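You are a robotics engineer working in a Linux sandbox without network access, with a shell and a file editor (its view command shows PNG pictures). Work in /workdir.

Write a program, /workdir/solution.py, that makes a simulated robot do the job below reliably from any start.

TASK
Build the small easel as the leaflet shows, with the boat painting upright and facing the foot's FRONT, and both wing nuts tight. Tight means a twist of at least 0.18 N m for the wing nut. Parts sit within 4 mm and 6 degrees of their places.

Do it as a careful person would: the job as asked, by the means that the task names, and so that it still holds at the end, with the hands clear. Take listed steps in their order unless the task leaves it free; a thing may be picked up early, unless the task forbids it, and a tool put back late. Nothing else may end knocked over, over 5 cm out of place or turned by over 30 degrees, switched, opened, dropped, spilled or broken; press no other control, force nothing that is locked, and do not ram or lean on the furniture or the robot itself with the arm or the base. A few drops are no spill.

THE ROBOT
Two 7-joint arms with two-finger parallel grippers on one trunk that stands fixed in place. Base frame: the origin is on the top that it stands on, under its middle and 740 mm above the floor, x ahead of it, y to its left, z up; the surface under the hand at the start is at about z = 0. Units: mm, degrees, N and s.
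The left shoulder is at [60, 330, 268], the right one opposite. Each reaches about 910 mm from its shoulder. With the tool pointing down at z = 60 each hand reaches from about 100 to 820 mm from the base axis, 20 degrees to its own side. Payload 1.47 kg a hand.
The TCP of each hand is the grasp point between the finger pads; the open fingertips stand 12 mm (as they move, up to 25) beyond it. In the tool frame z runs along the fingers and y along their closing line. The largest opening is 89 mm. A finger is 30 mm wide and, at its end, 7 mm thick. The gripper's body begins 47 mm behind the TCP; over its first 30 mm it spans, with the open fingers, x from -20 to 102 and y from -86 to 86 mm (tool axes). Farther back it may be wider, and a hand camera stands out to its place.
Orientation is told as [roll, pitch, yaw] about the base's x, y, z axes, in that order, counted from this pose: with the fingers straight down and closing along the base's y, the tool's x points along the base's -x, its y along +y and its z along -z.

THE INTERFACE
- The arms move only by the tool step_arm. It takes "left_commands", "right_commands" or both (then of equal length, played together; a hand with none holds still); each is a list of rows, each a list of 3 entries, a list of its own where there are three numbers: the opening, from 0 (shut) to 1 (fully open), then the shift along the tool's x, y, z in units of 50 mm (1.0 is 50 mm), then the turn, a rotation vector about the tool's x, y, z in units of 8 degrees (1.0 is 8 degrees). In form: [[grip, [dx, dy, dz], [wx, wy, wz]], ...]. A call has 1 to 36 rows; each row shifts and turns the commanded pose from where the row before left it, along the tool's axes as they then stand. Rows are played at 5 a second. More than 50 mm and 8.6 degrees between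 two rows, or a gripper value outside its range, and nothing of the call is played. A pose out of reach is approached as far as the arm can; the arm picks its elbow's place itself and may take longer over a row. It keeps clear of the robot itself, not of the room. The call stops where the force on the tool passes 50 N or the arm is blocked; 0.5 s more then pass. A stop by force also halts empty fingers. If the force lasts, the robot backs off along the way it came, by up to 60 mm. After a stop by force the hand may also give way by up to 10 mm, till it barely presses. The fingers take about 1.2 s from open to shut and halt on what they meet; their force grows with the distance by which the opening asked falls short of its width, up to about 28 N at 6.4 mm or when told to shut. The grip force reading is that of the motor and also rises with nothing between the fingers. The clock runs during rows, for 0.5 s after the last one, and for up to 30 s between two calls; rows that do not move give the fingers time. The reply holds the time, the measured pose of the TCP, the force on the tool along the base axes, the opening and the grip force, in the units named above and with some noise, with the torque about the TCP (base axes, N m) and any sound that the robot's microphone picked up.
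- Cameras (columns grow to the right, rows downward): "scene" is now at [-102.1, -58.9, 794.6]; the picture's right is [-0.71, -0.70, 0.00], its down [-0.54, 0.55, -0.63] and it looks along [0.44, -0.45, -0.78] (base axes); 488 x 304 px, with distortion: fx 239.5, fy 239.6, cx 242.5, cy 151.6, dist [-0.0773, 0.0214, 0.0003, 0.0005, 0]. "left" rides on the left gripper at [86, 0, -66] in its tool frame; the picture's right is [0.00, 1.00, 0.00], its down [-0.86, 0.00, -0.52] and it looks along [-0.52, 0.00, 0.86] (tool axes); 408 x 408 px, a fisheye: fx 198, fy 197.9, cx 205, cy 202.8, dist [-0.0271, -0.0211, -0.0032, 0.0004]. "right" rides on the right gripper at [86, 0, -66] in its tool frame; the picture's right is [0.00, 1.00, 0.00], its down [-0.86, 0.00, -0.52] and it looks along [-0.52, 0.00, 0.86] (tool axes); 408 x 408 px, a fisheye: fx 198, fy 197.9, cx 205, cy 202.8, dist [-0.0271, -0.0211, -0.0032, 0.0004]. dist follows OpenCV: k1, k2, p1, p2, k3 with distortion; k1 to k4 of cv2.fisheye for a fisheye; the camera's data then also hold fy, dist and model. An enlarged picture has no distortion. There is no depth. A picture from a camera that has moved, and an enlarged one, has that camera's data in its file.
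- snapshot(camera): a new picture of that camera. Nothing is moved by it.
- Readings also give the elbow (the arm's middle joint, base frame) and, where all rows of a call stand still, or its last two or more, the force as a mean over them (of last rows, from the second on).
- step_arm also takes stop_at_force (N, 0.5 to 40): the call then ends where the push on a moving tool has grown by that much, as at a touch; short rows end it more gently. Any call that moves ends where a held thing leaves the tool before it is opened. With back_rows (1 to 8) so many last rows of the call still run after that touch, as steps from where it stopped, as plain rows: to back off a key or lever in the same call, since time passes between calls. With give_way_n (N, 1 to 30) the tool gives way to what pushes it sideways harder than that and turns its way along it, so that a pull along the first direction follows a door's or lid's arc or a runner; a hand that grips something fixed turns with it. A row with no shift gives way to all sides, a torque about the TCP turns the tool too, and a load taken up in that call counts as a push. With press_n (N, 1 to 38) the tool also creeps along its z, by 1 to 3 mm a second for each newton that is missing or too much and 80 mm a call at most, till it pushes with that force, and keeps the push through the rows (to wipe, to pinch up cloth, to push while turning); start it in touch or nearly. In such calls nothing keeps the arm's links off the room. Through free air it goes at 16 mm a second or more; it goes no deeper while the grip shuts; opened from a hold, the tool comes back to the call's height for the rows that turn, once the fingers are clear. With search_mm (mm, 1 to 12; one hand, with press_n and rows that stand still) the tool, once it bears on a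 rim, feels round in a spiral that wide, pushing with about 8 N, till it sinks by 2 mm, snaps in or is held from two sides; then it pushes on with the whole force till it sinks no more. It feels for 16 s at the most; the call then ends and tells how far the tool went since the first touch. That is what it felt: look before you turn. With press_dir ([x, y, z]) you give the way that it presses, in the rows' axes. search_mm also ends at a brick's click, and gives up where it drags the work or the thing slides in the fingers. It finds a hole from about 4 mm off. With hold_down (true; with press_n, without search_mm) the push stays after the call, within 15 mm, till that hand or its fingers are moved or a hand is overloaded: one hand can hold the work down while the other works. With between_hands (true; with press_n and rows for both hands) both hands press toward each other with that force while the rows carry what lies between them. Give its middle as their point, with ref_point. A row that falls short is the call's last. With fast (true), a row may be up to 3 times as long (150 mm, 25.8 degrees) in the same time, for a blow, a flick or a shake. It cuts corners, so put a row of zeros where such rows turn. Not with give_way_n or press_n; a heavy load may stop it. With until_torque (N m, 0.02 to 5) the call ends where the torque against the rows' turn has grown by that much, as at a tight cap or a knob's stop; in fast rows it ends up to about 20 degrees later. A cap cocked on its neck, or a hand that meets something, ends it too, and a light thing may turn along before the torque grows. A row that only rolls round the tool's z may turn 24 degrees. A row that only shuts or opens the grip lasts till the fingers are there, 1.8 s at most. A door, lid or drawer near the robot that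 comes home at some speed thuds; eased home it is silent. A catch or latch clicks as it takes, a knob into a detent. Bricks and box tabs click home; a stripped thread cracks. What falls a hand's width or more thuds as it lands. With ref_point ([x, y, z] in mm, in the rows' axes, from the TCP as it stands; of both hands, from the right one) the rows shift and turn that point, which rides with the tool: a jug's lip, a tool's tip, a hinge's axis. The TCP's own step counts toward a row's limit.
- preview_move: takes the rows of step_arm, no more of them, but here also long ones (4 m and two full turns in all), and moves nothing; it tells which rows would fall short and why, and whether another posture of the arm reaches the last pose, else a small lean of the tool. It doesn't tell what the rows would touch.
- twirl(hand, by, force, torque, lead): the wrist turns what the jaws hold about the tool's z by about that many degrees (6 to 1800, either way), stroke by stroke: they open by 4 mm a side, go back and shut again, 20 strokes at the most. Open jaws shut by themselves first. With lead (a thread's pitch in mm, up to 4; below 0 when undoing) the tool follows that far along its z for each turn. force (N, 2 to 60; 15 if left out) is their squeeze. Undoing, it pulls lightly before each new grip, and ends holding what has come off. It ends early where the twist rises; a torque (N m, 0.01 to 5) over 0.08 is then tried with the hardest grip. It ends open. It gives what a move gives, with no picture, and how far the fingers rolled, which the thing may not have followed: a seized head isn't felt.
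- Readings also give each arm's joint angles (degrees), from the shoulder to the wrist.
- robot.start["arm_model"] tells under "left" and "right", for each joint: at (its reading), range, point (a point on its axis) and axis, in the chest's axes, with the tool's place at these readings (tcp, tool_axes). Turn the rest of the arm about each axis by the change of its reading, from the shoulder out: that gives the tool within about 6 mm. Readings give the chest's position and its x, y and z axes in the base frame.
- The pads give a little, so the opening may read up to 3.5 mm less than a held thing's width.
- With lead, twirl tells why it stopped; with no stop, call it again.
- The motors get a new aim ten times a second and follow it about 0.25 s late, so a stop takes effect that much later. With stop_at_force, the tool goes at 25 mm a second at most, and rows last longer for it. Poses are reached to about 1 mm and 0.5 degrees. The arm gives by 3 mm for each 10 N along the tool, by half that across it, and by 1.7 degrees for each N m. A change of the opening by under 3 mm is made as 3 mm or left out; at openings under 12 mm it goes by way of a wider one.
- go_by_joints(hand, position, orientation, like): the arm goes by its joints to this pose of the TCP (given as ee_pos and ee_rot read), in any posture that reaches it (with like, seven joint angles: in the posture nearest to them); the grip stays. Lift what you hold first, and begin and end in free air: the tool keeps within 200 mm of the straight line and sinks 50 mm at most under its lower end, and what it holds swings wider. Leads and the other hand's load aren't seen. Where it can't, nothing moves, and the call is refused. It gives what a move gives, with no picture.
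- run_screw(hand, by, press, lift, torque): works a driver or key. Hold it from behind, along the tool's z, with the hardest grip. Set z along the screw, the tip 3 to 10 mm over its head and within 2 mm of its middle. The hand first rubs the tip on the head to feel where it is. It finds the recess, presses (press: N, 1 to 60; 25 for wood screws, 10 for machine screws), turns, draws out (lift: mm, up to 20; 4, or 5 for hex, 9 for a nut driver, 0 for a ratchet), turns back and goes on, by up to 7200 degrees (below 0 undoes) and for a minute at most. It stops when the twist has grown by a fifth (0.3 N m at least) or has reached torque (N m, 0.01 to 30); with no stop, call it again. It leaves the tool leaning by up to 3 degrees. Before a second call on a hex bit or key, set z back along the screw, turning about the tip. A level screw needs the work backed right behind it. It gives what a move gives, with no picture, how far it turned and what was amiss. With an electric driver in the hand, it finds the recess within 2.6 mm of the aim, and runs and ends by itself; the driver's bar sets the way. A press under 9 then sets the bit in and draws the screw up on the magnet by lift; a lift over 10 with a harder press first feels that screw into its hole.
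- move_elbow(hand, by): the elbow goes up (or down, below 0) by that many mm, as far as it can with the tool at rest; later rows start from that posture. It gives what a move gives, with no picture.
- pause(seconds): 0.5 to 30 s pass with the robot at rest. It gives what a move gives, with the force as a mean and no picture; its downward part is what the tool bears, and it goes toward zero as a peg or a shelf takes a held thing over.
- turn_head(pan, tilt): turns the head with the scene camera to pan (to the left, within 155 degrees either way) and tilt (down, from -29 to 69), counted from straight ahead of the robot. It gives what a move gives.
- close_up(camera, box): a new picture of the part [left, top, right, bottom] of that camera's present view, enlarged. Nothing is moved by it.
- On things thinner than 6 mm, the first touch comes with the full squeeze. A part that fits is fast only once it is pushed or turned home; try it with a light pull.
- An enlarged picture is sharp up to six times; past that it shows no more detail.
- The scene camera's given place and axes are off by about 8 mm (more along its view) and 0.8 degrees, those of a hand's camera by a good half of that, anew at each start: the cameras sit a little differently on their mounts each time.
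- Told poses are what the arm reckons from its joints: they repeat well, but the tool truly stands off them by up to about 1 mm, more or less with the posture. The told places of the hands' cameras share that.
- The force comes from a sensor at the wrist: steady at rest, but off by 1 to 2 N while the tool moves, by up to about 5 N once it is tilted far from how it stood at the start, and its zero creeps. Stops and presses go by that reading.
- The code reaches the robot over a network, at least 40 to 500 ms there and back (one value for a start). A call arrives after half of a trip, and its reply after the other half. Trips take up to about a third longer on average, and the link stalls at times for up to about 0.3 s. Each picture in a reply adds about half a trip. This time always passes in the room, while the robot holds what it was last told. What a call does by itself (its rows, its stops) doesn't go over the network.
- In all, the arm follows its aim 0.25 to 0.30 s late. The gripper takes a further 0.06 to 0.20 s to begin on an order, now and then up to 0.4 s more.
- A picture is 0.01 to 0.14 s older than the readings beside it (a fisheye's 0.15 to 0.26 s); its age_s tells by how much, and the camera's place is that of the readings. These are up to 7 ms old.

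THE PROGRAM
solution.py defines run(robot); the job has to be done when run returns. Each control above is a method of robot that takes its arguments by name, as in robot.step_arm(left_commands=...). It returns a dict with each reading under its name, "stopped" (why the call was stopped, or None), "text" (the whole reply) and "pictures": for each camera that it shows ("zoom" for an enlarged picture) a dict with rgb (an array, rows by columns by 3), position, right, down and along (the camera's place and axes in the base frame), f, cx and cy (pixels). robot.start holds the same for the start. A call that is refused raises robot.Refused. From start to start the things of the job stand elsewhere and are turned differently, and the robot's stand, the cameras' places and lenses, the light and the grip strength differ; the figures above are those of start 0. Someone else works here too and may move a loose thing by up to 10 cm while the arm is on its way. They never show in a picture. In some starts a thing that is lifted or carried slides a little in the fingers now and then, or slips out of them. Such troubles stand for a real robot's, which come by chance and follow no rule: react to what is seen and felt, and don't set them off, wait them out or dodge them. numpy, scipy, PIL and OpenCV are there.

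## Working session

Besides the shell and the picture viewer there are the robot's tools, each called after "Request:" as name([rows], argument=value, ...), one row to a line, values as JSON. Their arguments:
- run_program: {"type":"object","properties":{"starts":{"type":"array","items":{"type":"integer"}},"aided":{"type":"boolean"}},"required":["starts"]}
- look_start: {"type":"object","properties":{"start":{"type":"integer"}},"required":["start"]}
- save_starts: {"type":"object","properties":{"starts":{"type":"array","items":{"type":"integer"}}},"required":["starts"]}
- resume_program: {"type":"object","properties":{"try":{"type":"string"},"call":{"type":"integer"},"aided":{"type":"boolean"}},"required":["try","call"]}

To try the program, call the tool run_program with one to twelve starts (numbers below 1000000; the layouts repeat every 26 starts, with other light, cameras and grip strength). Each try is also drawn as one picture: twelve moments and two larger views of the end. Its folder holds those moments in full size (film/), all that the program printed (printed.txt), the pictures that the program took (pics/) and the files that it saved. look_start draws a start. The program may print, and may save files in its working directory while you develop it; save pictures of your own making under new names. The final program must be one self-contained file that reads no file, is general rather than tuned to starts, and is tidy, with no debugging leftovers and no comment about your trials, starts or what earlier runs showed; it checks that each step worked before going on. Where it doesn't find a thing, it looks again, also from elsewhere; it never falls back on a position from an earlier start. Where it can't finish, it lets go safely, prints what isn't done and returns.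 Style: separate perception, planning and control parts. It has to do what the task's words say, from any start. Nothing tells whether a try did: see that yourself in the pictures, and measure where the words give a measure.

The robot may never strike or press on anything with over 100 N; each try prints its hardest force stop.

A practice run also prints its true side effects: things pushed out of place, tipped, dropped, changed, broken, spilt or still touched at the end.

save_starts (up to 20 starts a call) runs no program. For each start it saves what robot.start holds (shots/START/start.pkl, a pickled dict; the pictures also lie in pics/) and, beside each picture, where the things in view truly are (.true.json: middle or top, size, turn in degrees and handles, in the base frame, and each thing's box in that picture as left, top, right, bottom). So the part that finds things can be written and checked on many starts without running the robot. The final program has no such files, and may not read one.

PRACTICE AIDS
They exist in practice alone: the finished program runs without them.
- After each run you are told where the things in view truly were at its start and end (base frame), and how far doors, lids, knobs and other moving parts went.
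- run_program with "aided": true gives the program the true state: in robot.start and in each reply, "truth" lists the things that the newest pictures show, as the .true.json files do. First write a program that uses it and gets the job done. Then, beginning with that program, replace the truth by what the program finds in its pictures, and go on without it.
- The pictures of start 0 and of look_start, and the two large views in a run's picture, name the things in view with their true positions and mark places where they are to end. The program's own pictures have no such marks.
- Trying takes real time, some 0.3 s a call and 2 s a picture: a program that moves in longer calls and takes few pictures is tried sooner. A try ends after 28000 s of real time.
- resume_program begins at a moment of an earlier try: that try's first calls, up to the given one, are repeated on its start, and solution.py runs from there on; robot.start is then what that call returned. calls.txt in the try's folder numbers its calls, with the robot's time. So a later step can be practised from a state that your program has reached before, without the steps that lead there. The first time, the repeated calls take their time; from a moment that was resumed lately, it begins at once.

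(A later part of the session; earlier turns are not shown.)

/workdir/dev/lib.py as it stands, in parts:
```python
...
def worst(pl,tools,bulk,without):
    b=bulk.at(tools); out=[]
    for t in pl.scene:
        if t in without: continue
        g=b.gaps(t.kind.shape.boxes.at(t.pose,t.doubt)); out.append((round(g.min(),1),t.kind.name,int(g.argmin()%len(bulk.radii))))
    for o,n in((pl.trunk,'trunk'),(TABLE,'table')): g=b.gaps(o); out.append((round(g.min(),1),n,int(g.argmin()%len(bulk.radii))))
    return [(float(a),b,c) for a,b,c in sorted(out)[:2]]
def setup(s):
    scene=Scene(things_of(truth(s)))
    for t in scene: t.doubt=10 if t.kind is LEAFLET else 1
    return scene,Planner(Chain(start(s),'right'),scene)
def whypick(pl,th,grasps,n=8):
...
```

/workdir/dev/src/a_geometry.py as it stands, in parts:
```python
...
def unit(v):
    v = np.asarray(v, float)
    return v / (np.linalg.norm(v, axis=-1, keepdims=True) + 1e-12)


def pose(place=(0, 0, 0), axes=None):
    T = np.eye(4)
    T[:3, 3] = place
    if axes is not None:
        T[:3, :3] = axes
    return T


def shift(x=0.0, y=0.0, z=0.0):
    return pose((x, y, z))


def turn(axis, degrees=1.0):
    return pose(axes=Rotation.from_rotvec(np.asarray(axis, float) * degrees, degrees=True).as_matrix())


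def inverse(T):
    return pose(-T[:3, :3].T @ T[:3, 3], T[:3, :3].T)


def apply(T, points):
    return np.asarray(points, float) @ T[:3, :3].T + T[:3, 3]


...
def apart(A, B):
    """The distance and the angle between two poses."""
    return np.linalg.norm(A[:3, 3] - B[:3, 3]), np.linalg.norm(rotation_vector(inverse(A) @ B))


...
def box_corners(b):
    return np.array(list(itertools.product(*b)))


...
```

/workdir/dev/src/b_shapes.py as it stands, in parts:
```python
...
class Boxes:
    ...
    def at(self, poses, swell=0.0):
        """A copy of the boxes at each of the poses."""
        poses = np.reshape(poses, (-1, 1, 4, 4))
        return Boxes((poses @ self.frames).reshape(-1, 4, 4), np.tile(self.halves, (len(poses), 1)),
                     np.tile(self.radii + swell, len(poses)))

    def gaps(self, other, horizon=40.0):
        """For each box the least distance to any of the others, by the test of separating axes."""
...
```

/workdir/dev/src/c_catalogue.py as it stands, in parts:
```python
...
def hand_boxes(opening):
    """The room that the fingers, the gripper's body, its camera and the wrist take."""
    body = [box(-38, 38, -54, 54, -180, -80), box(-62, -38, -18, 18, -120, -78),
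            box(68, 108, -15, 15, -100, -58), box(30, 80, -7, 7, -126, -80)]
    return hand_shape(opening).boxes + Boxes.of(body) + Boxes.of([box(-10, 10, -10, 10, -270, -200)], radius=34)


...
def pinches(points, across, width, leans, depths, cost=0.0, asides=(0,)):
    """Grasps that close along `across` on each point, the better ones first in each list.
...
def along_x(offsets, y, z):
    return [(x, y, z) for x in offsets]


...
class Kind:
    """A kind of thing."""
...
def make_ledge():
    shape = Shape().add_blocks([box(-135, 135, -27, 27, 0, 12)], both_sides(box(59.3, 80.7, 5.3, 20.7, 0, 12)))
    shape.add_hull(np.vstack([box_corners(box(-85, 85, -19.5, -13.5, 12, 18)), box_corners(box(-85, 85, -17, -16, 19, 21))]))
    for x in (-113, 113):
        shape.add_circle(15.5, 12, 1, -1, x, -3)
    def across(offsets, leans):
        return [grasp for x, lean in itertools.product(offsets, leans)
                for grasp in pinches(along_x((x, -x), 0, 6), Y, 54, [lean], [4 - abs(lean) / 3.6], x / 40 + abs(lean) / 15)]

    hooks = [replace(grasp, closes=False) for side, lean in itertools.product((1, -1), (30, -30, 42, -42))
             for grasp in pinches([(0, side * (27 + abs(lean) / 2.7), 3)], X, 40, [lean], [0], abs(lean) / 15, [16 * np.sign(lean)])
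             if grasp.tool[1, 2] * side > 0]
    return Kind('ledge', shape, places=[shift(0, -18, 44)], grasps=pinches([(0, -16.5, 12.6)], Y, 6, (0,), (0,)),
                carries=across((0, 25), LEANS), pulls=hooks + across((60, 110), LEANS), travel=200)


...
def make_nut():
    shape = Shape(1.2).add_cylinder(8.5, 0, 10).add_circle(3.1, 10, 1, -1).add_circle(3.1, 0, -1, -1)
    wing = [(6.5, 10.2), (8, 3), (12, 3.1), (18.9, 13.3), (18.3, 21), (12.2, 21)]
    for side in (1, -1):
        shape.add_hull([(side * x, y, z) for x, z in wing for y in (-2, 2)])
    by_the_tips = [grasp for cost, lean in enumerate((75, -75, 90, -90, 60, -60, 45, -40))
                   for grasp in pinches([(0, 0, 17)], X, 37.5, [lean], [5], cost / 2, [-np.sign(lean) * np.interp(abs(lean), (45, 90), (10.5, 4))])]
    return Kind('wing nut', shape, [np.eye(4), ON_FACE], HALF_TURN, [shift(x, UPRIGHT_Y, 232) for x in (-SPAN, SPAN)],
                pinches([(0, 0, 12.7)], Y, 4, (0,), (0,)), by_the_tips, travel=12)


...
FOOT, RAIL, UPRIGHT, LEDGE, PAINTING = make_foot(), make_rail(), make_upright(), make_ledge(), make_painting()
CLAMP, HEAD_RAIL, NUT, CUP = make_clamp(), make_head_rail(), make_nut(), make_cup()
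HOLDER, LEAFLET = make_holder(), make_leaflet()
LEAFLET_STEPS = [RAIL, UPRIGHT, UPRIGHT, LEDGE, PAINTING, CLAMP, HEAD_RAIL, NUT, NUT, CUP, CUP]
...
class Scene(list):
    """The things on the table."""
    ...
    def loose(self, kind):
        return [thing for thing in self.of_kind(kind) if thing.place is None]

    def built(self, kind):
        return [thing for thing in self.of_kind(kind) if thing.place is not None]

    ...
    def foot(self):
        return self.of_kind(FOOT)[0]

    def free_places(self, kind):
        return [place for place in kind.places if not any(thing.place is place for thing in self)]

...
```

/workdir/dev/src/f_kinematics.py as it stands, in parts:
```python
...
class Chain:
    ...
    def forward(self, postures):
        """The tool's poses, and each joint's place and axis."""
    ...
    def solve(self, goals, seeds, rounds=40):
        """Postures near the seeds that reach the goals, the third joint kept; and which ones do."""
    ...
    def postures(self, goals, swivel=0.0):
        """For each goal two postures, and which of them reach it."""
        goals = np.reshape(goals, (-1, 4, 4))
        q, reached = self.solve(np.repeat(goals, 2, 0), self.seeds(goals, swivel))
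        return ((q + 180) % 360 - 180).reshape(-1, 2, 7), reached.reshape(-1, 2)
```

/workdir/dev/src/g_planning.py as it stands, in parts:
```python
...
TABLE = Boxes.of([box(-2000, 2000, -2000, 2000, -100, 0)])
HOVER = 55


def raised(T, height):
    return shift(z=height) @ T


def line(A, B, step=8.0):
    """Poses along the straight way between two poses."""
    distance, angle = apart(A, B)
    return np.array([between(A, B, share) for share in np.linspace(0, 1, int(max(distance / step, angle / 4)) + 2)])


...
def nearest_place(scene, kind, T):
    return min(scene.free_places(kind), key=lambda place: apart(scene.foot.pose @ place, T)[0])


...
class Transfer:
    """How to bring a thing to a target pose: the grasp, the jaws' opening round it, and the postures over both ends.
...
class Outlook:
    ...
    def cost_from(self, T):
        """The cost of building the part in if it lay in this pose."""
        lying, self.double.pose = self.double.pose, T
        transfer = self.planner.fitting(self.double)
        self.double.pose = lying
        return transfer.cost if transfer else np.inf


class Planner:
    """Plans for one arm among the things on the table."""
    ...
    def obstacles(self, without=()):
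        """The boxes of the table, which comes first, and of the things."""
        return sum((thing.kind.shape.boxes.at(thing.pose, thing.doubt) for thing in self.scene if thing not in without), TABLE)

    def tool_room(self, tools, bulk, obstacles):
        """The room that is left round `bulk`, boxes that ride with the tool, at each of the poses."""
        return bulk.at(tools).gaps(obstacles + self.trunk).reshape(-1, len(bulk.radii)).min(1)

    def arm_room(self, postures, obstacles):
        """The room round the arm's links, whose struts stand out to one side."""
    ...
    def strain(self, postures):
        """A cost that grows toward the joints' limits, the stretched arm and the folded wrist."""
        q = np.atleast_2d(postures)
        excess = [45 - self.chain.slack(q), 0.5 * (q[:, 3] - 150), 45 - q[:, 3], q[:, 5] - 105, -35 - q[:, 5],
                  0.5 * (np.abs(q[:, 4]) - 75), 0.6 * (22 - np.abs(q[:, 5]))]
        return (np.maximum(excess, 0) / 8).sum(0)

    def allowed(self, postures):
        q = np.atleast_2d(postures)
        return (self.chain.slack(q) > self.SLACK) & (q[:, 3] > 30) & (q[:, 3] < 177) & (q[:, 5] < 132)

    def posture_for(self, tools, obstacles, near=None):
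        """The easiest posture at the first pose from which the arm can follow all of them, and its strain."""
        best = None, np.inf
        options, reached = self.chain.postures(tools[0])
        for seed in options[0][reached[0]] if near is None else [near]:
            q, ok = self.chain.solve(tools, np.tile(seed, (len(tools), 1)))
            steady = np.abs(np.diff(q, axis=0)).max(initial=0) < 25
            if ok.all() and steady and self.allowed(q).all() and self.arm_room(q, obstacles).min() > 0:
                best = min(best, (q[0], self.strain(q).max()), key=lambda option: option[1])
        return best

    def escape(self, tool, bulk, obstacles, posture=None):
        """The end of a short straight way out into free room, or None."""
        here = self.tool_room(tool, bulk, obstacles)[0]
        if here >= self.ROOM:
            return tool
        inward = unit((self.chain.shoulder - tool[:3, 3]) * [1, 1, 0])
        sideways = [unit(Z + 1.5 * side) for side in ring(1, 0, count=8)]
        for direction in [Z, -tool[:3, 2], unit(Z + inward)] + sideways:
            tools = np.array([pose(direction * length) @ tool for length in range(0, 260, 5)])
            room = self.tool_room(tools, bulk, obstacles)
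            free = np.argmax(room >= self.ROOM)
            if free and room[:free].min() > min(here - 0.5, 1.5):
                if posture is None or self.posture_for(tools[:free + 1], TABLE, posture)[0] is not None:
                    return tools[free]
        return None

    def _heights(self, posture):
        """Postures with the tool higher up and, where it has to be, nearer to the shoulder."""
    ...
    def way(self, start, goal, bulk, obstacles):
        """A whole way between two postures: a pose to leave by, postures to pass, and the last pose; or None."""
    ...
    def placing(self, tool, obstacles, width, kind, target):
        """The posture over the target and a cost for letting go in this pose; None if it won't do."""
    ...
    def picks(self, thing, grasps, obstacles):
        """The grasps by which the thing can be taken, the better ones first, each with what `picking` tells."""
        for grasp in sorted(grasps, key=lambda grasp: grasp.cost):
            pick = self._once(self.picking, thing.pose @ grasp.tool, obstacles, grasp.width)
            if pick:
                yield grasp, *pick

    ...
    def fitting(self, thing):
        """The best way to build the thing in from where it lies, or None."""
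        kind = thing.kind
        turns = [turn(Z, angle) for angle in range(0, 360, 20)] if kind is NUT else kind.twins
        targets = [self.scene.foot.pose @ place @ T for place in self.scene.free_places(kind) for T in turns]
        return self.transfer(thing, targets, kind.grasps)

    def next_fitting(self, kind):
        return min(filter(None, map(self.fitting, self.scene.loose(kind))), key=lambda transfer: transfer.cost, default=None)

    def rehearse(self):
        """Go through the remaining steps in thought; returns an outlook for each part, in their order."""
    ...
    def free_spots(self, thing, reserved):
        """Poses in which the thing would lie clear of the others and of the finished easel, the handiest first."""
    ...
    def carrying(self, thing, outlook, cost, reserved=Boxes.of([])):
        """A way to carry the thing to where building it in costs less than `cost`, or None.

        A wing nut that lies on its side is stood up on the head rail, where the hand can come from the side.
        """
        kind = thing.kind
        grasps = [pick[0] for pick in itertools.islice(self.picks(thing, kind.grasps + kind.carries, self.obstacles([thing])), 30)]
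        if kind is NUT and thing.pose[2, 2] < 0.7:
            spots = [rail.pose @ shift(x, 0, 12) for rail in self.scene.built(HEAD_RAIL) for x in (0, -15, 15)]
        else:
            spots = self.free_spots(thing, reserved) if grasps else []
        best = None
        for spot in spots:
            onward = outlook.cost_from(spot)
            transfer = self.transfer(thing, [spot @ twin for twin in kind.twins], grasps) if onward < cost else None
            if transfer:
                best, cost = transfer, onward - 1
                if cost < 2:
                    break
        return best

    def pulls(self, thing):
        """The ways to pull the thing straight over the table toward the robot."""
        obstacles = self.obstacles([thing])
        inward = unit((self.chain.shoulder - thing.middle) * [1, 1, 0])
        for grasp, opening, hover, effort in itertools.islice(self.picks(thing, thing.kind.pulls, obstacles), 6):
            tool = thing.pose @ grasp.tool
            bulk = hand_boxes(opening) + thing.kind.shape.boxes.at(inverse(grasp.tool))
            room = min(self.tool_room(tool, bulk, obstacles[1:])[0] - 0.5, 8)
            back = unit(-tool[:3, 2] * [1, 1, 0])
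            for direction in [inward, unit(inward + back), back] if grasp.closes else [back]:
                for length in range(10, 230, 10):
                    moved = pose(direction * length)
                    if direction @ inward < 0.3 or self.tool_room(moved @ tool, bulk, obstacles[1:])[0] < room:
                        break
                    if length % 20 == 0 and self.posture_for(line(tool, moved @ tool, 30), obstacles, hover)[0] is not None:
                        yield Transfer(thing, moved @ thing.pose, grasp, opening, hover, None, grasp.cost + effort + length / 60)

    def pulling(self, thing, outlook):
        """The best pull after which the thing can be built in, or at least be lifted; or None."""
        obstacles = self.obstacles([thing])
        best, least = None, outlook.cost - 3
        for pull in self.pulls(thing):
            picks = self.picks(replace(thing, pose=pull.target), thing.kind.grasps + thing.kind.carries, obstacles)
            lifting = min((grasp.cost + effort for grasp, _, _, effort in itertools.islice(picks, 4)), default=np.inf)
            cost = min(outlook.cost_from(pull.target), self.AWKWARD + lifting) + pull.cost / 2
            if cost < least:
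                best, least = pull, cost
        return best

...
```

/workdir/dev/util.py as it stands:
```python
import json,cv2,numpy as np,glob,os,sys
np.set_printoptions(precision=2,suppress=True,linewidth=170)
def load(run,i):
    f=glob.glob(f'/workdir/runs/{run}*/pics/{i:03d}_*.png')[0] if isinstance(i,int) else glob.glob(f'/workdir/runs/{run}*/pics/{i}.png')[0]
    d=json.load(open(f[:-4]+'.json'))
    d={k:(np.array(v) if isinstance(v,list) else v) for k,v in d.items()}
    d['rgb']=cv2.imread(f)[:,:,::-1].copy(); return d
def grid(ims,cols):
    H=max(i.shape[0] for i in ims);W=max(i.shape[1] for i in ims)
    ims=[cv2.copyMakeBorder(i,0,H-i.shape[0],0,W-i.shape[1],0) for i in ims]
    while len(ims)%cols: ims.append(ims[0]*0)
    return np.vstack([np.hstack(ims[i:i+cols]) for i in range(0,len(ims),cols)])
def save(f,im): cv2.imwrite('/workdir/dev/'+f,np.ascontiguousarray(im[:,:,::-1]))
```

```bash
cd /workdir/dev; cat >> lib.py <<'EOF'
def upto(s,n):
    scene,pl=setup(s); foot=scene.foot
    for kind in LEAFLET_STEPS[:n]:
        th=max(scene.loose(kind),key=lambda t:t.pose[2,2]); th.place=scene.free_places(kind)[0]; th.pose=foot.pose@th.place
    return scene,pl
def topview(scene,extra=(),k=.45,title=''):
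    im=np.full((int(950*k),int(1300*k),3),255,np.uint8); P=lambda p:np.c_[(330-p[:,1])*k,(900-p[:,0])*k].astype(np.int32)
    for r in(300,500,700): cv2.circle(im,tuple(P(np.array([[60,-330]]))[0].tolist()),int(r*k),(220,220,220))
    for t in scene:
        for s in t.kind.shape.solids: cv2.polylines(im,[cv2.convexHull(P(apply(t.pose,s)))],True,(0,0,0),1,cv2.LINE_AA)
    for b,c in extra:
        for F,h in zip(b.frames,b.halves): cv2.polylines(im,[cv2.convexHull(P(apply(F,box_corners(np.c_[-h,h]))))],True,c,1,cv2.LINE_AA)
    cv2.putText(im,title,(5,20),0,.6,(0,0,0)); return im
EOF
cat > t.py <<'EOF'
from lib import *
ims=[]
for s in (3,6,8,20,21,23):
    scene,pl=setup(s); th=scene.loose(LEDGE)[0]; O=pl.rehearse()
    bare=Planner(pl.chain,Scene(o for o in scene if o is th or o not in O)); ob=bare.obstacles([th])
    pk=list(bare.picks(th,LEDGE.pulls,ob)); print(s,'  picks',[(g.closes,round(g.cost,1),round(float(e),1)) for g,o,h,e in pk][:8])
    ps=list(bare.pulls(th)); print('  pulls',[(round(apart(p.target,th.pose)[0]),round(np.linalg.norm((p.target[:3,3]-pl.chain.shoulder)[:2]))) for p in ps][:12])
    pull=bare.pulling(th,O[th]); ex=[]
    if pull:
        moving=hand_boxes(pull.opening).at(pull.grasp.tool)+th.kind.shape.boxes; lane=moving.at(line(th.pose,pull.target,20),10)
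        ex.append((th.kind.shape.boxes.at(pull.target),(255,0,0)))
        for o in O:
            if o is not th and o.kind.shape.boxes.at(o.pose).gaps(lane).min()<0:
                sp=pl.free_spots(o,lane); c=[O[o].cost_from(T) for T in sp]
                print('   blocker',o.kind.name,len(sp),len(list(pl.picks(o,o.kind.grasps+o.kind.carries,pl.obstacles([o])))),np.sort(c)[:4])
                if sp: ex.append((o.kind.shape.boxes[:1].at(sp),(0,160,0)))
    ims.append(topview(scene,ex,title=str(s)))
save('m.png',grid(ims,3))
for s in (0,1,4):
    scene,pl=upto(s,7); th=[t for t in scene.loose(NUT) if t.pose[2,2]<.5][0]; ob=pl.obstacles([th]); print(s); whypick(pl,th,NUT.carries,3)
    spot=scene.built(HEAD_RAIL)[0].pose@shift(0,0,12)
    for g in [p[0] for p in pl.picks(th,NUT.carries,ob)][:3]:
      for tw in NUT.twins:
        tool=spot@tw@g.tool; Q,ok=pl.chain.postures(tool); print('   ',tool[2,2].round(2),worst(pl,tool,hand_boxes(45.5),[th]),pl.placing(tool,ob,g.width,NUT,spot@tw),Q[0].round().tolist(),ok)
    th.pose=spot; print(pl.fitting(th) is not None)
EOF
python t.py
```

```text
3   picks [(False, 2.8, 0.6), (False, 2.8, 2.6)]
  pulls [(20, 785), (40, 766), (60, 746), (20, 785), (40, 766), (60, 746)]
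6   picks [(True, 4.8, 0.0)]
  pulls []
8   picks []
  pulls []
20   picks []
  pulls []
21   picks [(False, 2.8, 0.8), (False, 2.8, 1.5)]
  pulls [(20, 752), (40, 733), (20, 752), (40, 733)]
23   picks []
  pulls []
0
  pick 0.0 [ 0. 20. 16.] lean -15 0.0 [(1.7, 'table', 0), (40.0, 'back rail', 0)] [18. 44.  0. 85.  3. 66. 10.] True [40.]
  pick 0.5 [ 0. 20. 16.] lean 15 None [(1.7, 'table', 0), (40.0, 'back rail', 0)] [  18.   44.    0.   85.    3.   66. -170.] True [40.]
  pick 1.0 [ 0. 19. 13.] lean 0 0.0 [(4.1, 'table', 0), (40.0, 'back rail', 0)] [ 20.  34.   0. 105.   0.  41.  13.] True [40.]
    -0.26 [(-6.5, 'head rail', 0), (23.3, 'upright', 1)] None [[8.0, -21.0, 0.0, 158.0, -92.0, 68.0, 135.0], [18.0, 13.0, 0.0, 147.0, 89.0, -74.0, -20.0]] [[ True  True]]
    -0.26 [(-6.5, 'head rail', 0), (23.3, 'upright', 1)] None [[-42.0, 49.0, 0.0, 62.0, 34.0, 138.0, -147.0], [-34.0, 92.0, 0.0, 9.0, -128.0, -149.0, 55.0]] [[ True False]]
    -0.0 [(-4.0, 'head rail', 0), (23.3, 'upright', 1)] None [[14.0, -10.0, 0.0, 159.0, -100.0, 84.0, 150.0], [16.0, 27.0, 0.0, 148.0, 81.0, -89.0, -5.0]] [[ True  True]]
    -0.0 [(-4.0, 'head rail', 0), (23.3, 'upright', 1)] None [[-43.0, 59.0, 0.0, 55.0, 44.0, 148.0, -141.0], [-36.0, 74.0, 0.0, 45.0, -142.0, -140.0, 34.0]] [[ True False]]
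False
1
  pick 0.0 [ 0. 20. 16.] lean -15 0.0 [(1.7, 'table', 0), (23.6, 'dipper cup', 11)] [ 70.  22.   0. 124. -20.  43. -48.] True [40.]
  pick 0.5 [ 0. 20. 16.] lean 15 0.3 [(1.7, 'table', 4), (24.5, 'wing nut', 5)] [ 70.  22.   0. 124. -20.  43. 132.] True [40.]
  pick 1.0 [ 0. 19. 13.] lean 0 0.0 [(4.1, 'table', 0), (24.0, 'wing nut', 1)] [ 65.  18.   0. 131.   0.  31. -68.] True [40.]
    -0.26 [(-6.5, 'head rail', 0), (23.3, 'upright', 1)] None [[5.0, 45.0, 0.0, 46.0, 20.0, 135.0, -160.0], [6.0, 55.0, 0.0, 46.0, -167.0, -120.0, 9.0]] [[False False]]
    -0.26 [(-6.5, 'head rail', 0), (23.3, 'upright', 1)] None [[38.0, -17.0, 0.0, 154.0, -109.0, 53.0, 138.0], [52.0, 13.0, 0.0, 148.0, 72.0, -68.0, -19.0]] [[ True  True]]
    -0.26 [(-6.5, 'head rail', 0), (23.3, 'upright', 1)] None [[5.0, 45.0, 0.0, 46.0, 20.0, 135.0, 20.0], [6.0, 55.0, 0.0, 45.0, -168.0, -120.0, -172.0]] [[False False]]
    -0.26 [(-6.5, 'head rail', 0), (23.3, 'upright', 1)] None [[38.0, -17.0, 0.0, 154.0, -109.0, 53.0, -42.0], [52.0, 13.0, 0.0, 148.0, 72.0, -68.0, 161.0]] [[ True  True]]
    -0.0 [(-4.0, 'head rail', 0), (23.3, 'upright', 1)] None [[3.0, 65.0, 0.0, 40.0, 36.0, 154.0, -146.0], [7.0, 70.0, 0.0, 48.0, -154.0, -139.0, 24.0]] [[False False]]
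    -0.0 [(-4.0, 'head rail', 0), (23.3, 'upright', 1)] None [[44.0, -8.0, 0.0, 156.0, -118.0, 74.0, 153.0], [48.0, 28.0, 0.0, 147.0, 62.0, -87.0, -5.0]] [[ True  True]]
False
4
  pick 0.0 [ 0. 20. 16.] lean -15 1.9 [(1.7, 'table', 0), (23.6, 'dipper cup', 11)] [  53.   24.    0.  128.  -21.   16. -139.] True [40.]
  pick 0.5 [ 0. 20. 16.] lean 15 0.5 [(1.7, 'table', 0), (40.0, 'back rail', 0)] [ 53.  24.   0. 128. -21.  16.  41.] True [40.]
  pick 1.0 [ 0. 19. 13.] lean 0 3.6 [(4.1, 'table', 0), (40.0, 'back rail', 0)] [  54.   28.    0.  114.   -0.   37. -158.] True [40.]
    -0.26 [(-6.5, 'head rail', 0), (23.3, 'upright', 1)] None [[-11.0, 10.0, 0.0, 125.0, 92.0, 66.0, -133.0], [-18.0, 37.0, 0.0, 104.0, -91.0, -71.0, 41.0]] [[ True  True]]
    -0.26 [(-6.5, 'head rail', 0), (23.3, 'upright', 1)] None [[28.0, 50.0, 0.0, 37.0, -31.0, 123.0, 151.0], [27.0, 57.0, 0.0, 36.0, 149.0, -104.0, -20.0]] [[False False]]
    -0.26 [(-6.5, 'head rail', 0), (23.3, 'upright', 1)] None [[-11.0, 10.0, 0.0, 125.0, 92.0, 66.0, 47.0], [-18.0, 37.0, 0.0, 104.0, -91.0, -71.0, -139.0]] [[ True  True]]
    -0.26 [(-6.5, 'head rail', 0), (23.3, 'upright', 1)] None [[28.0, 51.0, 0.0, 37.0, -30.0, 124.0, -29.0], [27.0, 57.0, 0.0, 36.0, 149.0, -104.0, 160.0]] [[False False]]
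    -0.0 [(-4.0, 'head rail', 0), (23.3, 'upright', 1)] None [[-14.0, 17.0, 0.0, 126.0, 103.0, 80.0, -144.0], [-17.0, 45.0, 0.0, 104.0, -78.0, -83.0, 29.0]] [[ True  True]]
    -0.0 [(-4.0, 'head rail', 0), (23.3, 'upright', 1)] None [[30.0, 63.0, 0.0, 30.0, -44.0, 140.0, 138.0], [24.0, 76.0, 0.0, 38.0, 116.0, -138.0, -56.0]] [[False False]]
False
```

View /workdir/dev/m.png

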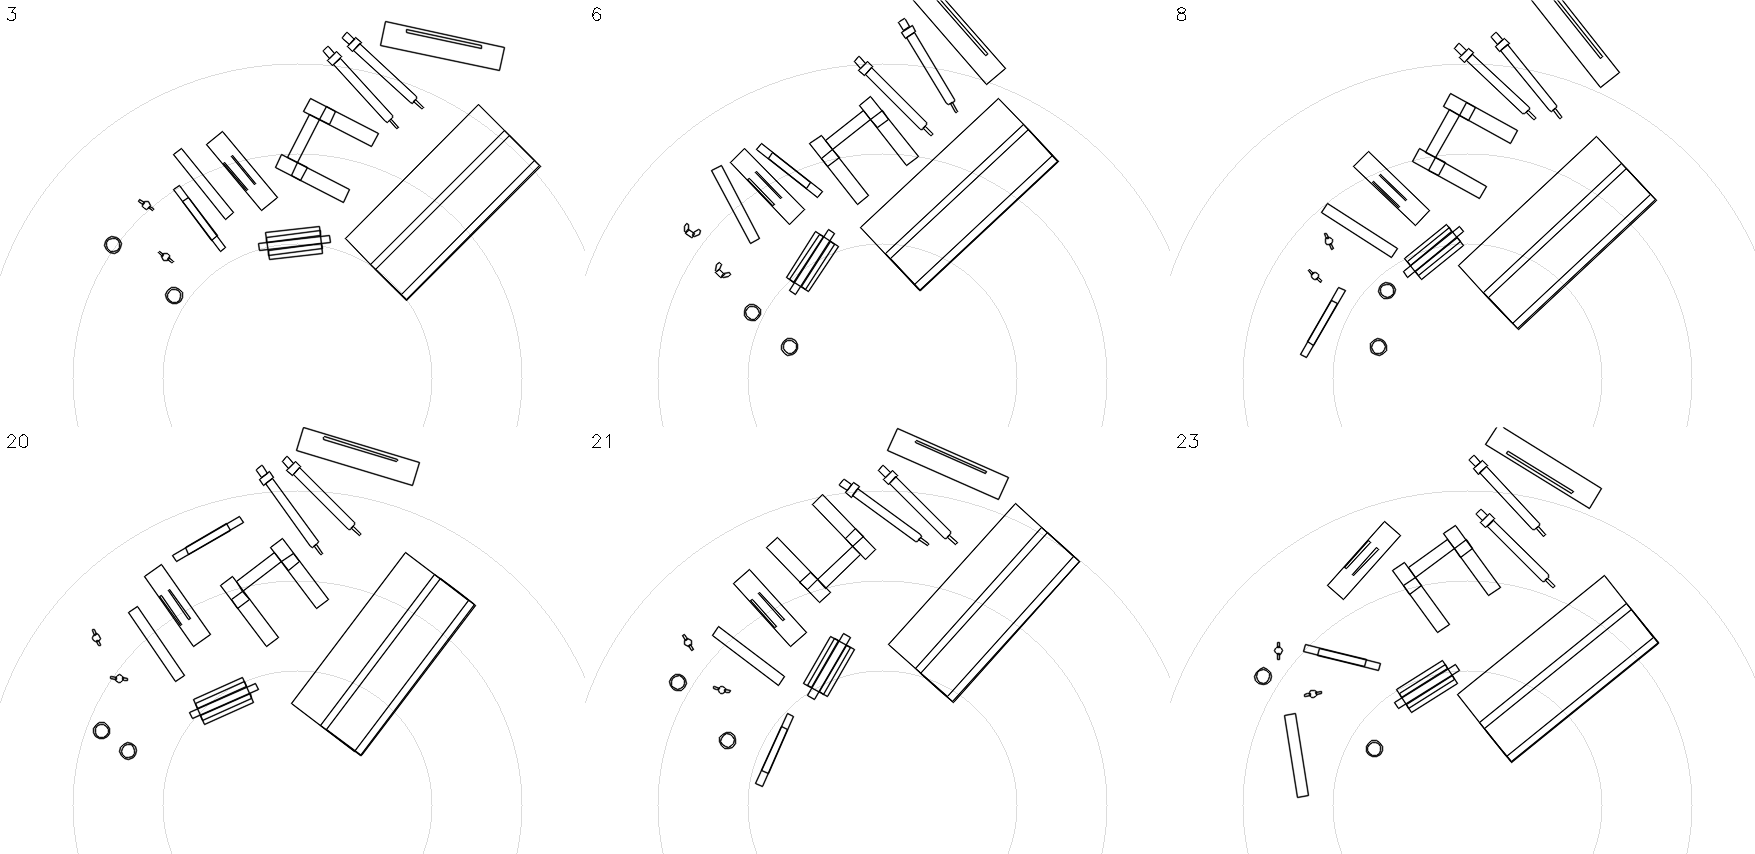

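```bash
cd /workdir/dev; python - <<'EOF'
def sub(f,a,b,n=1):
    s=open(f).read(); assert a in s,(f,a); open(f,'w').write(s.replace(a,b,n))
f='src/c_catalogue.py'
s=open(f).read()
a=s.index('    by_the_tips = ['); b=s.index("    return Kind('wing nut'")
s=s[:a]+'''    by_the_tips = (pinches([(0, 0, 20)], X, 37.5, (90, -90), [5.5])
                   + pinches([(0, 0, 17)], X, 37.5, [70], [4], 1, [-8]) + pinches([(0, 0, 17)], X, 37.5, [-70], [4], 1, [8]))
'''+s[b:]
a=s.index('    hooks = ['); b=s.index("    return Kind('ledge'")
s=s[:a]+'''    hooks = [replace(grasp, closes=False) for side, lean in itertools.product((1, -1), (30, -30, 42, -42, 54))
             for grasp in pinches(along_x((0, 20, -20), side * (32 + 9 * np.tan(np.radians(abs(lean)))), 3), X, 60,
                                  [lean], [0], abs(lean) / 20, [16 * np.sign(lean)]) if grasp.tool[1, 2] * side > 0]
'''+s[b:]
open(f,'w').write(s)
f='src/g_planning.py'
s=open(f).read()
a=s.index('    def posture_for('); b=s.index('    def escape(')
s=s[:a]+'''    def can_follow(self, tools, posture, obstacles):
        """The postures in which the arm follows the poses from about this one, or None if it can't."""
        q, reached = self.chain.solve(tools, np.tile(posture, (len(tools), 1)))
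        steady = np.abs(np.diff(q, axis=0)).max(initial=0) < 25
        return q if reached.all() and steady and self.allowed(q).all() and self.arm_room(q, obstacles).min() > 0 else None

    def posture_for(self, tools, obstacles):
        """The easiest posture at the first pose from which the arm can follow all of them, and its strain."""
        for swivel in SWIVELS:
            options, reached = self.chain.postures(tools[0], swivel)
            ways = [self.can_follow(tools, posture, obstacles) for posture in options[reached]]
            ways = [(q[0], self.strain(q).max()) for q in ways if q is not None]
            if ways or not (swivel or reached.any()):
                break
        return min(ways, key=lambda way: way[1], default=(None, np.inf))

'''+s[b:]
a=s.index('            back = unit(-tool[:3, 2] * [1, 1, 0])'); b=s.index('    def pulling(')
s=s[:a]+'''            back = pose(-tool[:3, 2] * [1, 1, 0])[:3, 3]
            for slant, curl in itertools.product((0, 35, -35, 70, -70) if grasp.closes else (0, 14, -14), (0, 0.18, -0.18)):
                for length in range(10, 230, 10):
                    step = apply(turn(Z, slant + curl * length / 2), unit(back)) * length
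                    moved = pose(thing.middle + step) @ turn(Z, curl * length) @ pose(-thing.middle)
                    if unit(step) @ inward < 0.3 or self.tool_room(moved @ tool, bulk, obstacles[1:])[0] < room:
                        break
                    if length % 30 == 0 and self.can_follow(line(tool, moved @ tool, 30), hover, obstacles) is not None:
                        cost = grasp.cost + effort + length / 60 + 0.7 * bool(slant) + 0.7 * bool(curl)
                        yield Transfer(thing, moved @ thing.pose, grasp, opening, hover, None, cost)

'''+s[b:]
open(f,'w').write(s)
sub(f,"pose(-tool[:3, 2] * [1, 1, 0])[:3, 3]","unit(-tool[:3, 2] * [1, 1, 0])")
sub(f,"unit(back)) * length","back) * length")
sub(f,"self.posture_for(tools[:free + 1], TABLE, posture)[0] is not None","self.can_follow(tools[:free + 1], posture, TABLE) is not None")
sub(f,"HOVER = 55\n","HOVER = 55\nSWIVELS = (0, 35, -35, 65, -65)\n")
sub(f,"0.6 * (22 - np.abs(q[:, 5]))]","0.6 * (22 - np.abs(q[:, 5])), 0.3 * np.abs(q[:, 2])]")
sub(f,"[rail.pose @ shift(x, 0, 12) for rail in self.scene.built(HEAD_RAIL) for x in (0, -15, 15)]","[rail.pose @ shift(x, 0, 12) @ turn(Z, yaw) for rail in self.scene.built(HEAD_RAIL)\n                     for x, yaw in ((0, 0), (0, 30), (0, -30), (30, 60), (30, 120), (-30, 60), (-30, 120))]")
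sub(f,'''        for pull in self.pulls(thing):
''','''        for pull in sorted(self.pulls(thing), key=lambda pull: pull.cost):
            if pull.cost / 2 > least - 0.5:
                break
''')
EOF
grep -n "def seeds" -A8 src/f_kinematics.py | head -12; export OMP_NUM_THREADS=1; time timeout 570 python tplan.py 0 1 3 4 6 7 8 12 15 16 17 18 20 21 22 23
```

```text
67:    def seeds(self, goals, swivel=0.0):
68-        """Rough elbow-up postures for the goals, with the wrist bent either way."""
69-        goals = np.reshape(goals, (-1, 4, 4))
70-        wrists = goals[:, :3, 3] - 247 * goals[:, :3, 2] - self.shoulder
71-        side = np.sign(self.axes[0, 2])
72-        q = np.tile([0.0, 10, swivel, 100, 0, 60, 0], (len(goals), 1))
73-        q[:, 0] = side * np.degrees(np.arctan2(wrists[:, 1], wrists[:, 0])) - swivel
74-        span = np.clip(np.linalg.norm(wrists, axis=1), 150, 635)
75-        q[:, 3] = 157 - 2 * np.degrees(np.arcsin(span / 650)) + 46
 0  back:0/1.8 upri:0/1.1 upri:0/1.8 ledg:0/0.3 pain:1/1.8 canv:0/0.5 head:0/0.2 wing:0/1.7 [wing:0/5.0] wing:0/1.5 dipp:1/1.4 dipp:1/2.0 14s
 1  back:0/0.1 upri:0/2.0 upri:0/2.9 ledg:0/0.2 pain:1/1.9 canv:1/4.2 head:0/0.2 wing:0/1.3 [wing:1/4.7] wing:0/1.2 dipp:1/1.3 dipp:1/1.4 12s
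 3  back:0/0.1 upri:0/0.3 upri:0/0.4 [rake90:4.9] [ledg:1/1.3] ledg:0/0.1 pain:1/1.8 canv:0/0.2 head:0/0.1 wing:0/1.5 wing:0/1.6 dipp:1/1.3 dipp:1/2.1! 38s
 4  [ledg:2/2.7] [canv:0/0.1] back:1/2.7 upri:0/0.7 upri:0/1.5 ledg:0/0.2 pain:1/1.8 canv:0/0.2 head:0/0.1 wing:0/1.4 [wing:1/3.2] wing:0/1.7 dipp:1/1.3 dipp:2/3.0! 24s
 6  [ledg:4/8.9] back:0/1.3 upri:1/2.3 upri:4/6.5 ledg:0/0.2 pain:1/1.6 canv:0/0.2 head:0/0.1 wing:FAIL wing:FAIL dipp:1/1.3 dipp:1/1.5! 15s
 7  [head:2/5.1] back:0/0.2 upri:0/1.5 upri:1/2.1 ledg:0/0.4 pain:1/1.6 canv:0/0.6 head:2/2.1 wing:0/1.5 [wing:1/3.8] wing:0/1.6 dipp:1/1.3 dipp:1/1.3! 16s
 8  back:0/0.6 upri:0/0.5 upri:0/0.5 ledg:FAIL pain:1/1.7 canv:0/0.2 head:0/0.2 wing:0/1.4 wing:0/1.5 dipp:1/1.4 dipp:1/1.8 22s
12  [rake30:3.4] [canv:0/0.3] back:0/0.3 upri:0/2.4 upri:2/4.9 ledg:0/0.5 pain:1/1.4 canv:0/0.5 head:0/0.1 [wing:1/5.3] wing:0/0.9 [wing:1/5.0] wing:0/1.4 dipp:1/1.3! dipp:1/1.4 26s
15  [rake60:3.3] [ledg:1/1.3] back:0/0.1 upri:0/0.9 upri:1/1.8 ledg:0/0.2 pain:1/1.9 canv:0/0.1 head:0/0.2 wing:0/1.2 [wing:0/4.3] wing:0/1.6 dipp:1/1.3 dipp:1/1.4 27s
16  [upri:0/0.7] [rake90:7.6] back:0/0.2 upri:0/1.6 upri:0/2.9 ledg:0/1.0 pain:1/1.7 canv:2/3.3 head:0/2.0 [wing:1/4.1] wing:0/1.1 [wing:0/5.6] wing:0/1.6 dipp:1/1.3 dipp:1/1.4! 49s
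17  [head:0/0.2] back:0/0.1 upri:0/0.4 upri:0/0.4 ledg:0/0.5 pain:1/1.5 canv:0/2.8 head:0/1.1 wing:0/1.2 [wing:1/2.4] wing:0/1.4 dipp:1/1.3 dipp:1/1.9! 18s
18  back:0/0.1 upri:0/0.5 upri:1/1.5 [rake90:5.6] ledg:0/0.2 pain:1/1.5 canv:0/0.2 head:0/0.2 wing:0/1.0 wing:0/1.7 dipp:1/1.3 dipp:1/1.8! 31s
20  [upri:0/0.3] back:0/0.2 upri:0/2.1 upri:1/2.3 [rake120:9.7] ledg:0/0.2 pain:1/1.8 canv:0/0.2 head:0/0.2 wing:0/1.2 wing:0/1.4 dipp:1/1.3 dipp:1/1.4! 25s
21  [rake30:4.1] [ledg:4/3.9] [canv:2/3.2] back:0/1.6 upri:1/1.9 upri:1/3.1 ledg:0/0.5 pain:1/1.7 canv:1/2.3 head:0/0.2 wing:0/1.3 wing:0/1.5 dipp:1/1.3 dipp:1/1.4! 27s
22  [ledg:4/4.1] back:0/1.2 upri:1/1.7 upri:1/3.1 ledg:0/0.6 pain:1/1.2 canv:0/0.5 head:0/1.7 wing:0/1.2 wing:0/1.7 dipp:1/1.3 dipp:1/1.3 17s
23  [rake30:4.9] [pinch60:3.5] back:0/0.3 upri:0/2.1 upri:1/3.1 ledg:0/0.4 pain:1/2.0 canv:0/0.1 head:0/0.2 wing:0/1.2 wing:0/1.2 dipp:1/1.3 dipp:1/1.4 26s
real	3m24.608s
user	6m24.309s
sys	0m0.765s
```

```bash
cd /workdir/dev; cat > t.py <<'EOF'
from lib import *
scene,pl=upto(8,3); th=scene.loose(LEDGE)[0]; ob=pl.obstacles([th]); d=(th.middle-pl.chain.shoulder)[:2]
print([(g.closes,round(g.cost,1),round(float(e),1)) for g,o,h,e in pl.picks(th,LEDGE.pulls,ob)][:8])
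print([(p.grasp.closes,round(apart(p.target,th.pose)[0]),round(np.linalg.norm((p.target[:3,3]-pl.chain.shoulder)[:2]))) for p in pl.pulls(th)][:22])
whypick(pl,th,[g for g in LEDGE.pulls if not g.closes and (th.pose@g.tool)[:2,2]@d>0 and g.cost>2.5 and (th.pose@g.tool)[1,3]<th.pose[1,3]-30],6)
whypick(pl,th,[g for g in LEDGE.pulls if g.closes and (th.pose@g.tool)[:2,2]@d>=0 and ((th.pose@g.tool)[:2,3]-th.pose[:2,3])@d<0],10)
scene,pl=upto(6,7)
for t in scene: t.doubt=min(t.doubt,.5) if t.kind is not LEAFLET else 10
th=scene.loose(NUT)[0]; ob=pl.obstacles([th]); print(6); whypick(pl,th,NUT.carries,3)
for x,yaw in ((0,0),(0,30),(0,-30),(30,60),(-30,120)):
    spot=scene.built(HEAD_RAIL)[0].pose@shift(x,0,12)@turn(Z,yaw)
    for g in [p[0] for p in pl.picks(th,NUT.carries,ob)][::2]:
      for tw in NUT.twins:
        tool=spot@tw@g.tool; Q,ok=pl.chain.postures(tool)
        if ok.any(): print('   ',x,yaw,tool[2,2].round(2),worst(pl,tool,hand_boxes(45.5),[th]),pl.placing(tool,ob,g.width,NUT,spot@tw) is not None,Q[0,0].round().tolist(),pl.arm_room(Q[0],ob).round())
print(pl.chain.limits.T)
EOF
python t.py
```

```text
[]
[]
  pick 3.5 [-20. -41.  29.] lean 30 None [(4.2, 'table', 0), (40.0, 'back rail', 0)] [-16.  73.   0.  43. -26.  41.  51.] False [-10.]
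  pick 3.5 [-20. -41.  29.] lean -30 None [(4.2, 'table', 4), (40.0, 'back rail', 0)] [ -15.   97.    0.    0.  -19.   60. -138.] False [-59.]
  pick 4.1 [-20. -38.  29.] lean 42 None [(4.0, 'table', 0), (40.0, 'back rail', 0)] [-16.  74.   0.  46. -46.  33.  70.] True [-12.]
  pick 4.1 [-20. -38.  29.] lean -42 None [(-0.0, 'table', 11), (40.0, 'back rail', 0)] [ -16.   74.    0.   46.  -46.   33. -110.] True [-12.]
  pick 4.7 [-20. -37.  28.] lean 54 None [(3.8, 'table', 4), (40.0, 'back rail', 0)] [-16.  72.   0.  53. -76.  29.  98.] True [-7.]
  pick 2.5 [-60.   0.  24.] lean 0 None [(3.1, 'table', 0), (40.0, 'back rail', 0)] [-21.  82.   0.  16.   0.  79. 121.] False [-37.]
  pick 2.5 [-60.   0.  24.] lean 0 None [(3.1, 'table', 0), (40.0, 'back rail', 0)] [-21.  82.   0.  16.   0.  79. -59.] False [-37.]
  pick 3.5 [-66.   0.  27.] lean 15 None [(3.1, 'table', 4), (40.0, 'back rail', 0)] [-25. 108.   0.  -3.  12.  93. -61.] False [-88.]
  pick 3.5 [-66.   0.  27.] lean -15 None [(3.1, 'table', 0), (40.0, 'back rail', 0)] [-25. 108.   0.  -2.  12.  92. 118.] False [-89.]
  pick 3.8 [-110.    0.   24.] lean 0 None [(3.1, 'table', 0), (40.0, 'back rail', 0)] [-24. 105.   0.  -0.   0. 103. 118.] False [-105.]
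  pick 3.8 [-110.    0.   24.] lean 0 None [(3.1, 'table', 0), (40.0, 'back rail', 0)] [-24.  72.   0.  36.   0.  71. -62.] False [-18.]
  pick 4.5 [-73.   0.  29.] lean 30 None [(2.7, 'table', 0), (40.0, 'back rail', 0)] [-28.  71.   0.  44.  33.  56. -83.] True [-10.]
  pick 4.5 [-73.   0.  29.] lean -30 None [(2.7, 'table', 4), (40.0, 'back rail', 0)] [-28.  71.   0.  44.  33.  56.  97.] True [-10.]
  pick 4.8 [-116.    0.   27.] lean 15 None [(3.1, 'table', 4), (40.0, 'back rail', 0)] [-28.  71.   0.  41.  15.  63. -72.] True [-10.]
  pick 4.8 [-116.    0.   27.] lean -15 None [(3.1, 'table', 0), (40.0, 'back rail', 0)] [-28.  71.   0.  41.  15.  63. 108.] True [-10.]
6
  pick 0.0 [ 0. 19. 20.] lean 0 0.0 [(3.6, 'table', 0), (19.6, 'dipper cup', 3)] [ 55.  14.   0. 138.   0.  28. 100.] True [40.]
  pick 1.0 [ 0. 19. 20.] lean -0 0.0 [(3.6, 'table', 0), (19.6, 'dipper cup', 7)] [ 55.  14.   0. 138.   0.  28. -80.] True [40.]
  pick 1.0 [ 0. 22. 16.] lean -20 0.0 [(2.6, 'table', 0), (28.4, 'dipper cup', 3)] [ 50.  14.   0. 137.  39.  33.  61.] True [40.]
    0 0 -0.0 [(-65.7, 'leaflet', 13), (3.5, 'head rail', 0)] False [-18.0, -2.0, 0.0, 149.0, 119.0, 72.0, -151.0] [-25. -92.]
    0 0 -0.34 [(-7.1, 'head rail', 0), (16.8, 'leaflet', 13)] False [-11.0, -11.0, 0.0, 145.0, 105.0, 47.0, -133.0] [ 19. -54.]
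    0 30 -0.0 [(-46.2, 'leaflet', 13), (0.8, 'upright', 3)] False [-27.0, 17.0, 0.0, 124.0, 86.0, 93.0, -142.0] [-39. -50.]
    0 30 -0.0 [(0.8, 'upright', 3), (3.5, 'head rail', 0)] False [30.0, 64.0, 0.0, 48.0, -65.0, 137.0, 123.0] [40. 40.]
    0 30 -0.34 [(-7.1, 'head rail', 0), (6.5, 'upright', 3)] False [-23.0, 8.0, 0.0, 124.0, 74.0, 77.0, -130.0] [18. -3.]
    0 30 -0.34 [(-7.1, 'head rail', 0), (6.5, 'upright', 3)] False [28.0, 52.0, 0.0, 55.0, -49.0, 126.0, 130.0] [40. 38.]
    0 -30 -0.0 [(-5.2, 'leaflet', 13), (0.8, 'upright', 7)] False [3.0, -12.0, 0.0, 158.0, 173.0, 56.0, -176.0] [ 27. -63.]
    0 -30 -0.34 [(-7.1, 'head rail', 4), (6.5, 'upright', 7)] False [4.0, -16.0, 0.0, 146.0, 170.0, 20.0, -172.0] [ 40. -40.]
    30 60 -0.0 [(-10.0, 'head rail', 9), (-8.6, 'upright', 8)] False [-23.0, 35.0, 0.0, 97.0, 68.0, 113.0, -136.0] [-0.  9.]
    30 60 -0.0 [(-1.8, 'upright', 1), (2.4, 'head rail', 8)] False [39.0, 35.0, 0.0, 97.0, -68.0, 112.0, 136.0] [40. 40.]
    30 60 -0.34 [(-2.9, 'head rail', 0), (-1.1, 'upright', 8)] False [-20.0, 26.0, 0.0, 99.0, 57.0, 100.0, -132.0] [40. 40.]
    30 60 -0.34 [(-2.9, 'head rail', 0), (-1.8, 'upright', 1)] False [36.0, 25.0, 0.0, 99.0, -57.0, 100.0, 132.0] [40. 40.]
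    -30 120 -0.0 [(-10.0, 'head rail', 9), (-8.6, 'upright', 8)] False [19.0, -4.0, 0.0, 150.0, -134.0, 65.0, 157.0] [40. 20.]
    -30 120 -0.34 [(-2.9, 'head rail', 5), (-1.1, 'upright', 8)] False [12.0, -11.0, 0.0, 144.0, -119.0, 37.0, 138.0] [40. 40.]
[[-175. -116. -175.   -3. -175.  -95. -175.]
 [ 175.  118.  175.  181.  175.  178.  175.]]
```

```bash
cd /workdir/dev; cat > t2.py <<'EOF'
from lib import *
for s in (3,7,5):
  scene,pl=upto(s,9)
  for t in scene: t.doubt=min(t.doubt,.5) if t.kind is not LEAFLET else 10
  for i in range(2):
    tr=pl.next_fitting(CUP)
    if tr is None:
        th=scene.loose(CUP)[0]; ob=pl.obstacles([th]); print('picks',len(list(pl.picks(th,CUP.grasps,ob))))
        target=scene.foot.pose@scene.free_places(CUP)[0]; print(target[:3,3],scene.foot.pose[:3,3])
        for g in CUP.grasps:
            tool=target@g.tool; w=worst(pl,line(raised(tool,36),tool),hand_boxes(45),[th])
            if w[0][0]>0 and g.tool[2,3]>0 and g.cost<3.5: Q,ok=pl.chain.postures(tool); print(g.cost,g.tool[:3,2].round(1),w,Q[0,0].round(),ok[0],pl.arm_room(Q[0,:1],ob).round())
        break
    th=tr.thing; bulk=hand_boxes(tr.grasp.width)+th.kind.shape.boxes.at(inverse(tr.grasp.tool)); ob=pl.obstacles([th])
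    w=pl.way(tr.hover,tr.entry,bulk,ob); print(s,i,w is not None,tr.hover.round(),tr.entry.round())
    if w is None:
        T=pl.chain.forward(tr.entry)[0][0]; e=pl.escape(T,bulk,ob,tr.entry); print('  tool',T[:3,3],T[:3,2],worst(pl,T,bulk,[th]),None if e is None else e[:3,3]-T[:3,3])
        q=pl.chain.solve(e if e is not None else T,tr.entry)[0][0]; H=pl._heights(q); print('  ',pl.tool_room(pl.chain.forward(H)[0],bulk,ob).round(),pl.arm_room(H,ob).round())
    th.pose=tr.target; th.place=nearest_place(scene,CUP,tr.target)
EOF
python t2.py
```

```text
3 0 True [ 60.   9.   0. 134. -55.  29. -80.] [ 14.  -3.   0. 143. -44.  45. -66.]
3 1 False [ 57.  11.   0. 125.  -1.  74.  -1.] [-19.  62.   0.  40.  22.  99.  47.]
  tool [ 681.33 -440.63  124.65] [-0.2   0.46 -0.87] [(6.3, 'upright', 0), (6.6, 'canvas clamp', 8)] None
   [-28.  -1. -27.   7.  14.  22.  40.  40.  40.] [40. 40. 40. 40. 40. 40. 40. 40. 40.]
7 0 True [  8.  -1.   0. 144. -48.  41. -62.] [ 28.  -3.   0. 144. -53.  30. -83.]
7 1 False [26. 38.  0. 85. 24. 77. 43.] [-8. 55.  0. 51. 17. 98. 35.]
  tool [ 656.28 -332.47  124.65] [-0.36  0.35 -0.87] [(6.4, 'painting', 14), (9.1, 'upright', 14)] [ 7.19 -6.95 17.32]
   [-14.  40.   2.  40.  22.  40.  40.] [40. 40. 40. 40. 40. 40. 40.]
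5 0 True [ 36.  -1.   0. 143.  39.  51.  51.] [  4.  -2.   0. 144.  54.  28.  85.]
picks 180
[ 734.38 -198.12   42.  ] [ 629. -244.    0.]
0.0 [ 0.5  0.  -0.9] [(0.5, 'ledge', 4), (13.9, 'canvas clamp', 10)] [ 11.  66.   0.  30.  -1. 106.  -2.] [False False] [40.]
1.0 [ 0.5  0.  -0.9] [(4.0, 'ledge', 4), (15.9, 'canvas clamp', 10)] [ 11.  97.   0.   0.  -1. 135.  -2.] [False False] [-50.]
2.0 [ 0.6  0.  -0.8] [(1.4, 'ledge', 0), (22.1, 'painting', 0)] [11. 49.  0. 44. -1. 84. -1.] [False False] [40.]
0.0 [ 0.5  0.2 -0.9] [(0.5, 'ledge', 0), (7.9, 'canvas clamp', 10)] [ 15.  69.   0.  28.  -9. 105. -19.] [False False] [40.]
1.0 [ 0.5  0.2 -0.9] [(4.0, 'ledge', 4), (9.8, 'canvas clamp', 10)] [ 16.  98.   0.  -0. -11. 133. -23.] [False False] [-34.]
2.0 [ 0.6  0.2 -0.8] [(1.4, 'ledge', 0), (17.2, 'painting', 4)] [ 17.  98.   0.   0. -14. 136. -24.] [False False] [-21.]
0.0 [ 0.4  0.3 -0.9] [(1.4, 'ledge', 4), (3.2, 'canvas clamp', 10)] [ 18.  61.   0.  49. -17.  89. -33.] [False False] [40.]
1.0 [ 0.4  0.3 -0.9] [(4.7, 'canvas clamp', 10), (4.9, 'ledge', 4)] [ 18.  61.   0.  47. -17.  89. -33.] [False False] [40.]
2.0 [ 0.5  0.4 -0.8] [(2.5, 'ledge', 4), (8.9, 'painting', 4)] [ 21. 101.   0.  -2. -26. 131. -45.] [False False] [13.]
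1.0 [ 0.2  0.4 -0.9] [(0.7, 'painting', 4), (1.1, 'canvas clamp', 10)] [ 21.  89.   0.  16. -23. 110. -56.] [False False] [16.]
2.0 [ 0.3  0.6 -0.8] [(1.4, 'ledge', 4), (1.7, 'painting', 4)] [ 24.  76.   0.  18. -31. 107. -54.] [False False] [40.]
2.0 [ 0.3 -0.6 -0.8] [(0.4, 'upright', 1), (1.4, 'ledge', 0)] [ -1.  74.   0.  21.  29. 107.  50.] [False False] [40.]
0.0 [ 0.4 -0.3 -0.9] [(0.5, 'ledge', 0), (2.5, 'upright', 0)] [  4.  97.   0.   1.  18. 129.  42.] [False False] [-19.]
1.0 [ 0.4 -0.3 -0.9] [(4.0, 'ledge', 0), (4.0, 'upright', 0)] [  3.  97.   0.   1.  18. 129.  42.] [False False] [-19.]
2.0 [ 0.5 -0.4 -0.8] [(1.4, 'ledge', 0), (5.6, 'upright', 0)] [  3.  68.   0.  29.  18. 104.  30.] [False False] [40.]
0.0 [ 0.5 -0.2 -0.9] [(0.5, 'ledge', 0), (7.9, 'canvas clamp', 10)] [  7.  98.   0.  -0.   9. 133.  19.] [False False] [-52.]
1.0 [ 0.5 -0.2 -0.9] [(4.0, 'ledge', 0), (9.8, 'canvas clamp', 10)] [  8.  67.   0.  28.   7. 103.  15.] [False False] [40.]
2.0 [ 0.6 -0.2 -0.8] [(1.4, 'ledge', 0), (12.6, 'upright', 0)] [  6.  97.   0.   0.  12. 136.  20.] [False False] [-44.]
```

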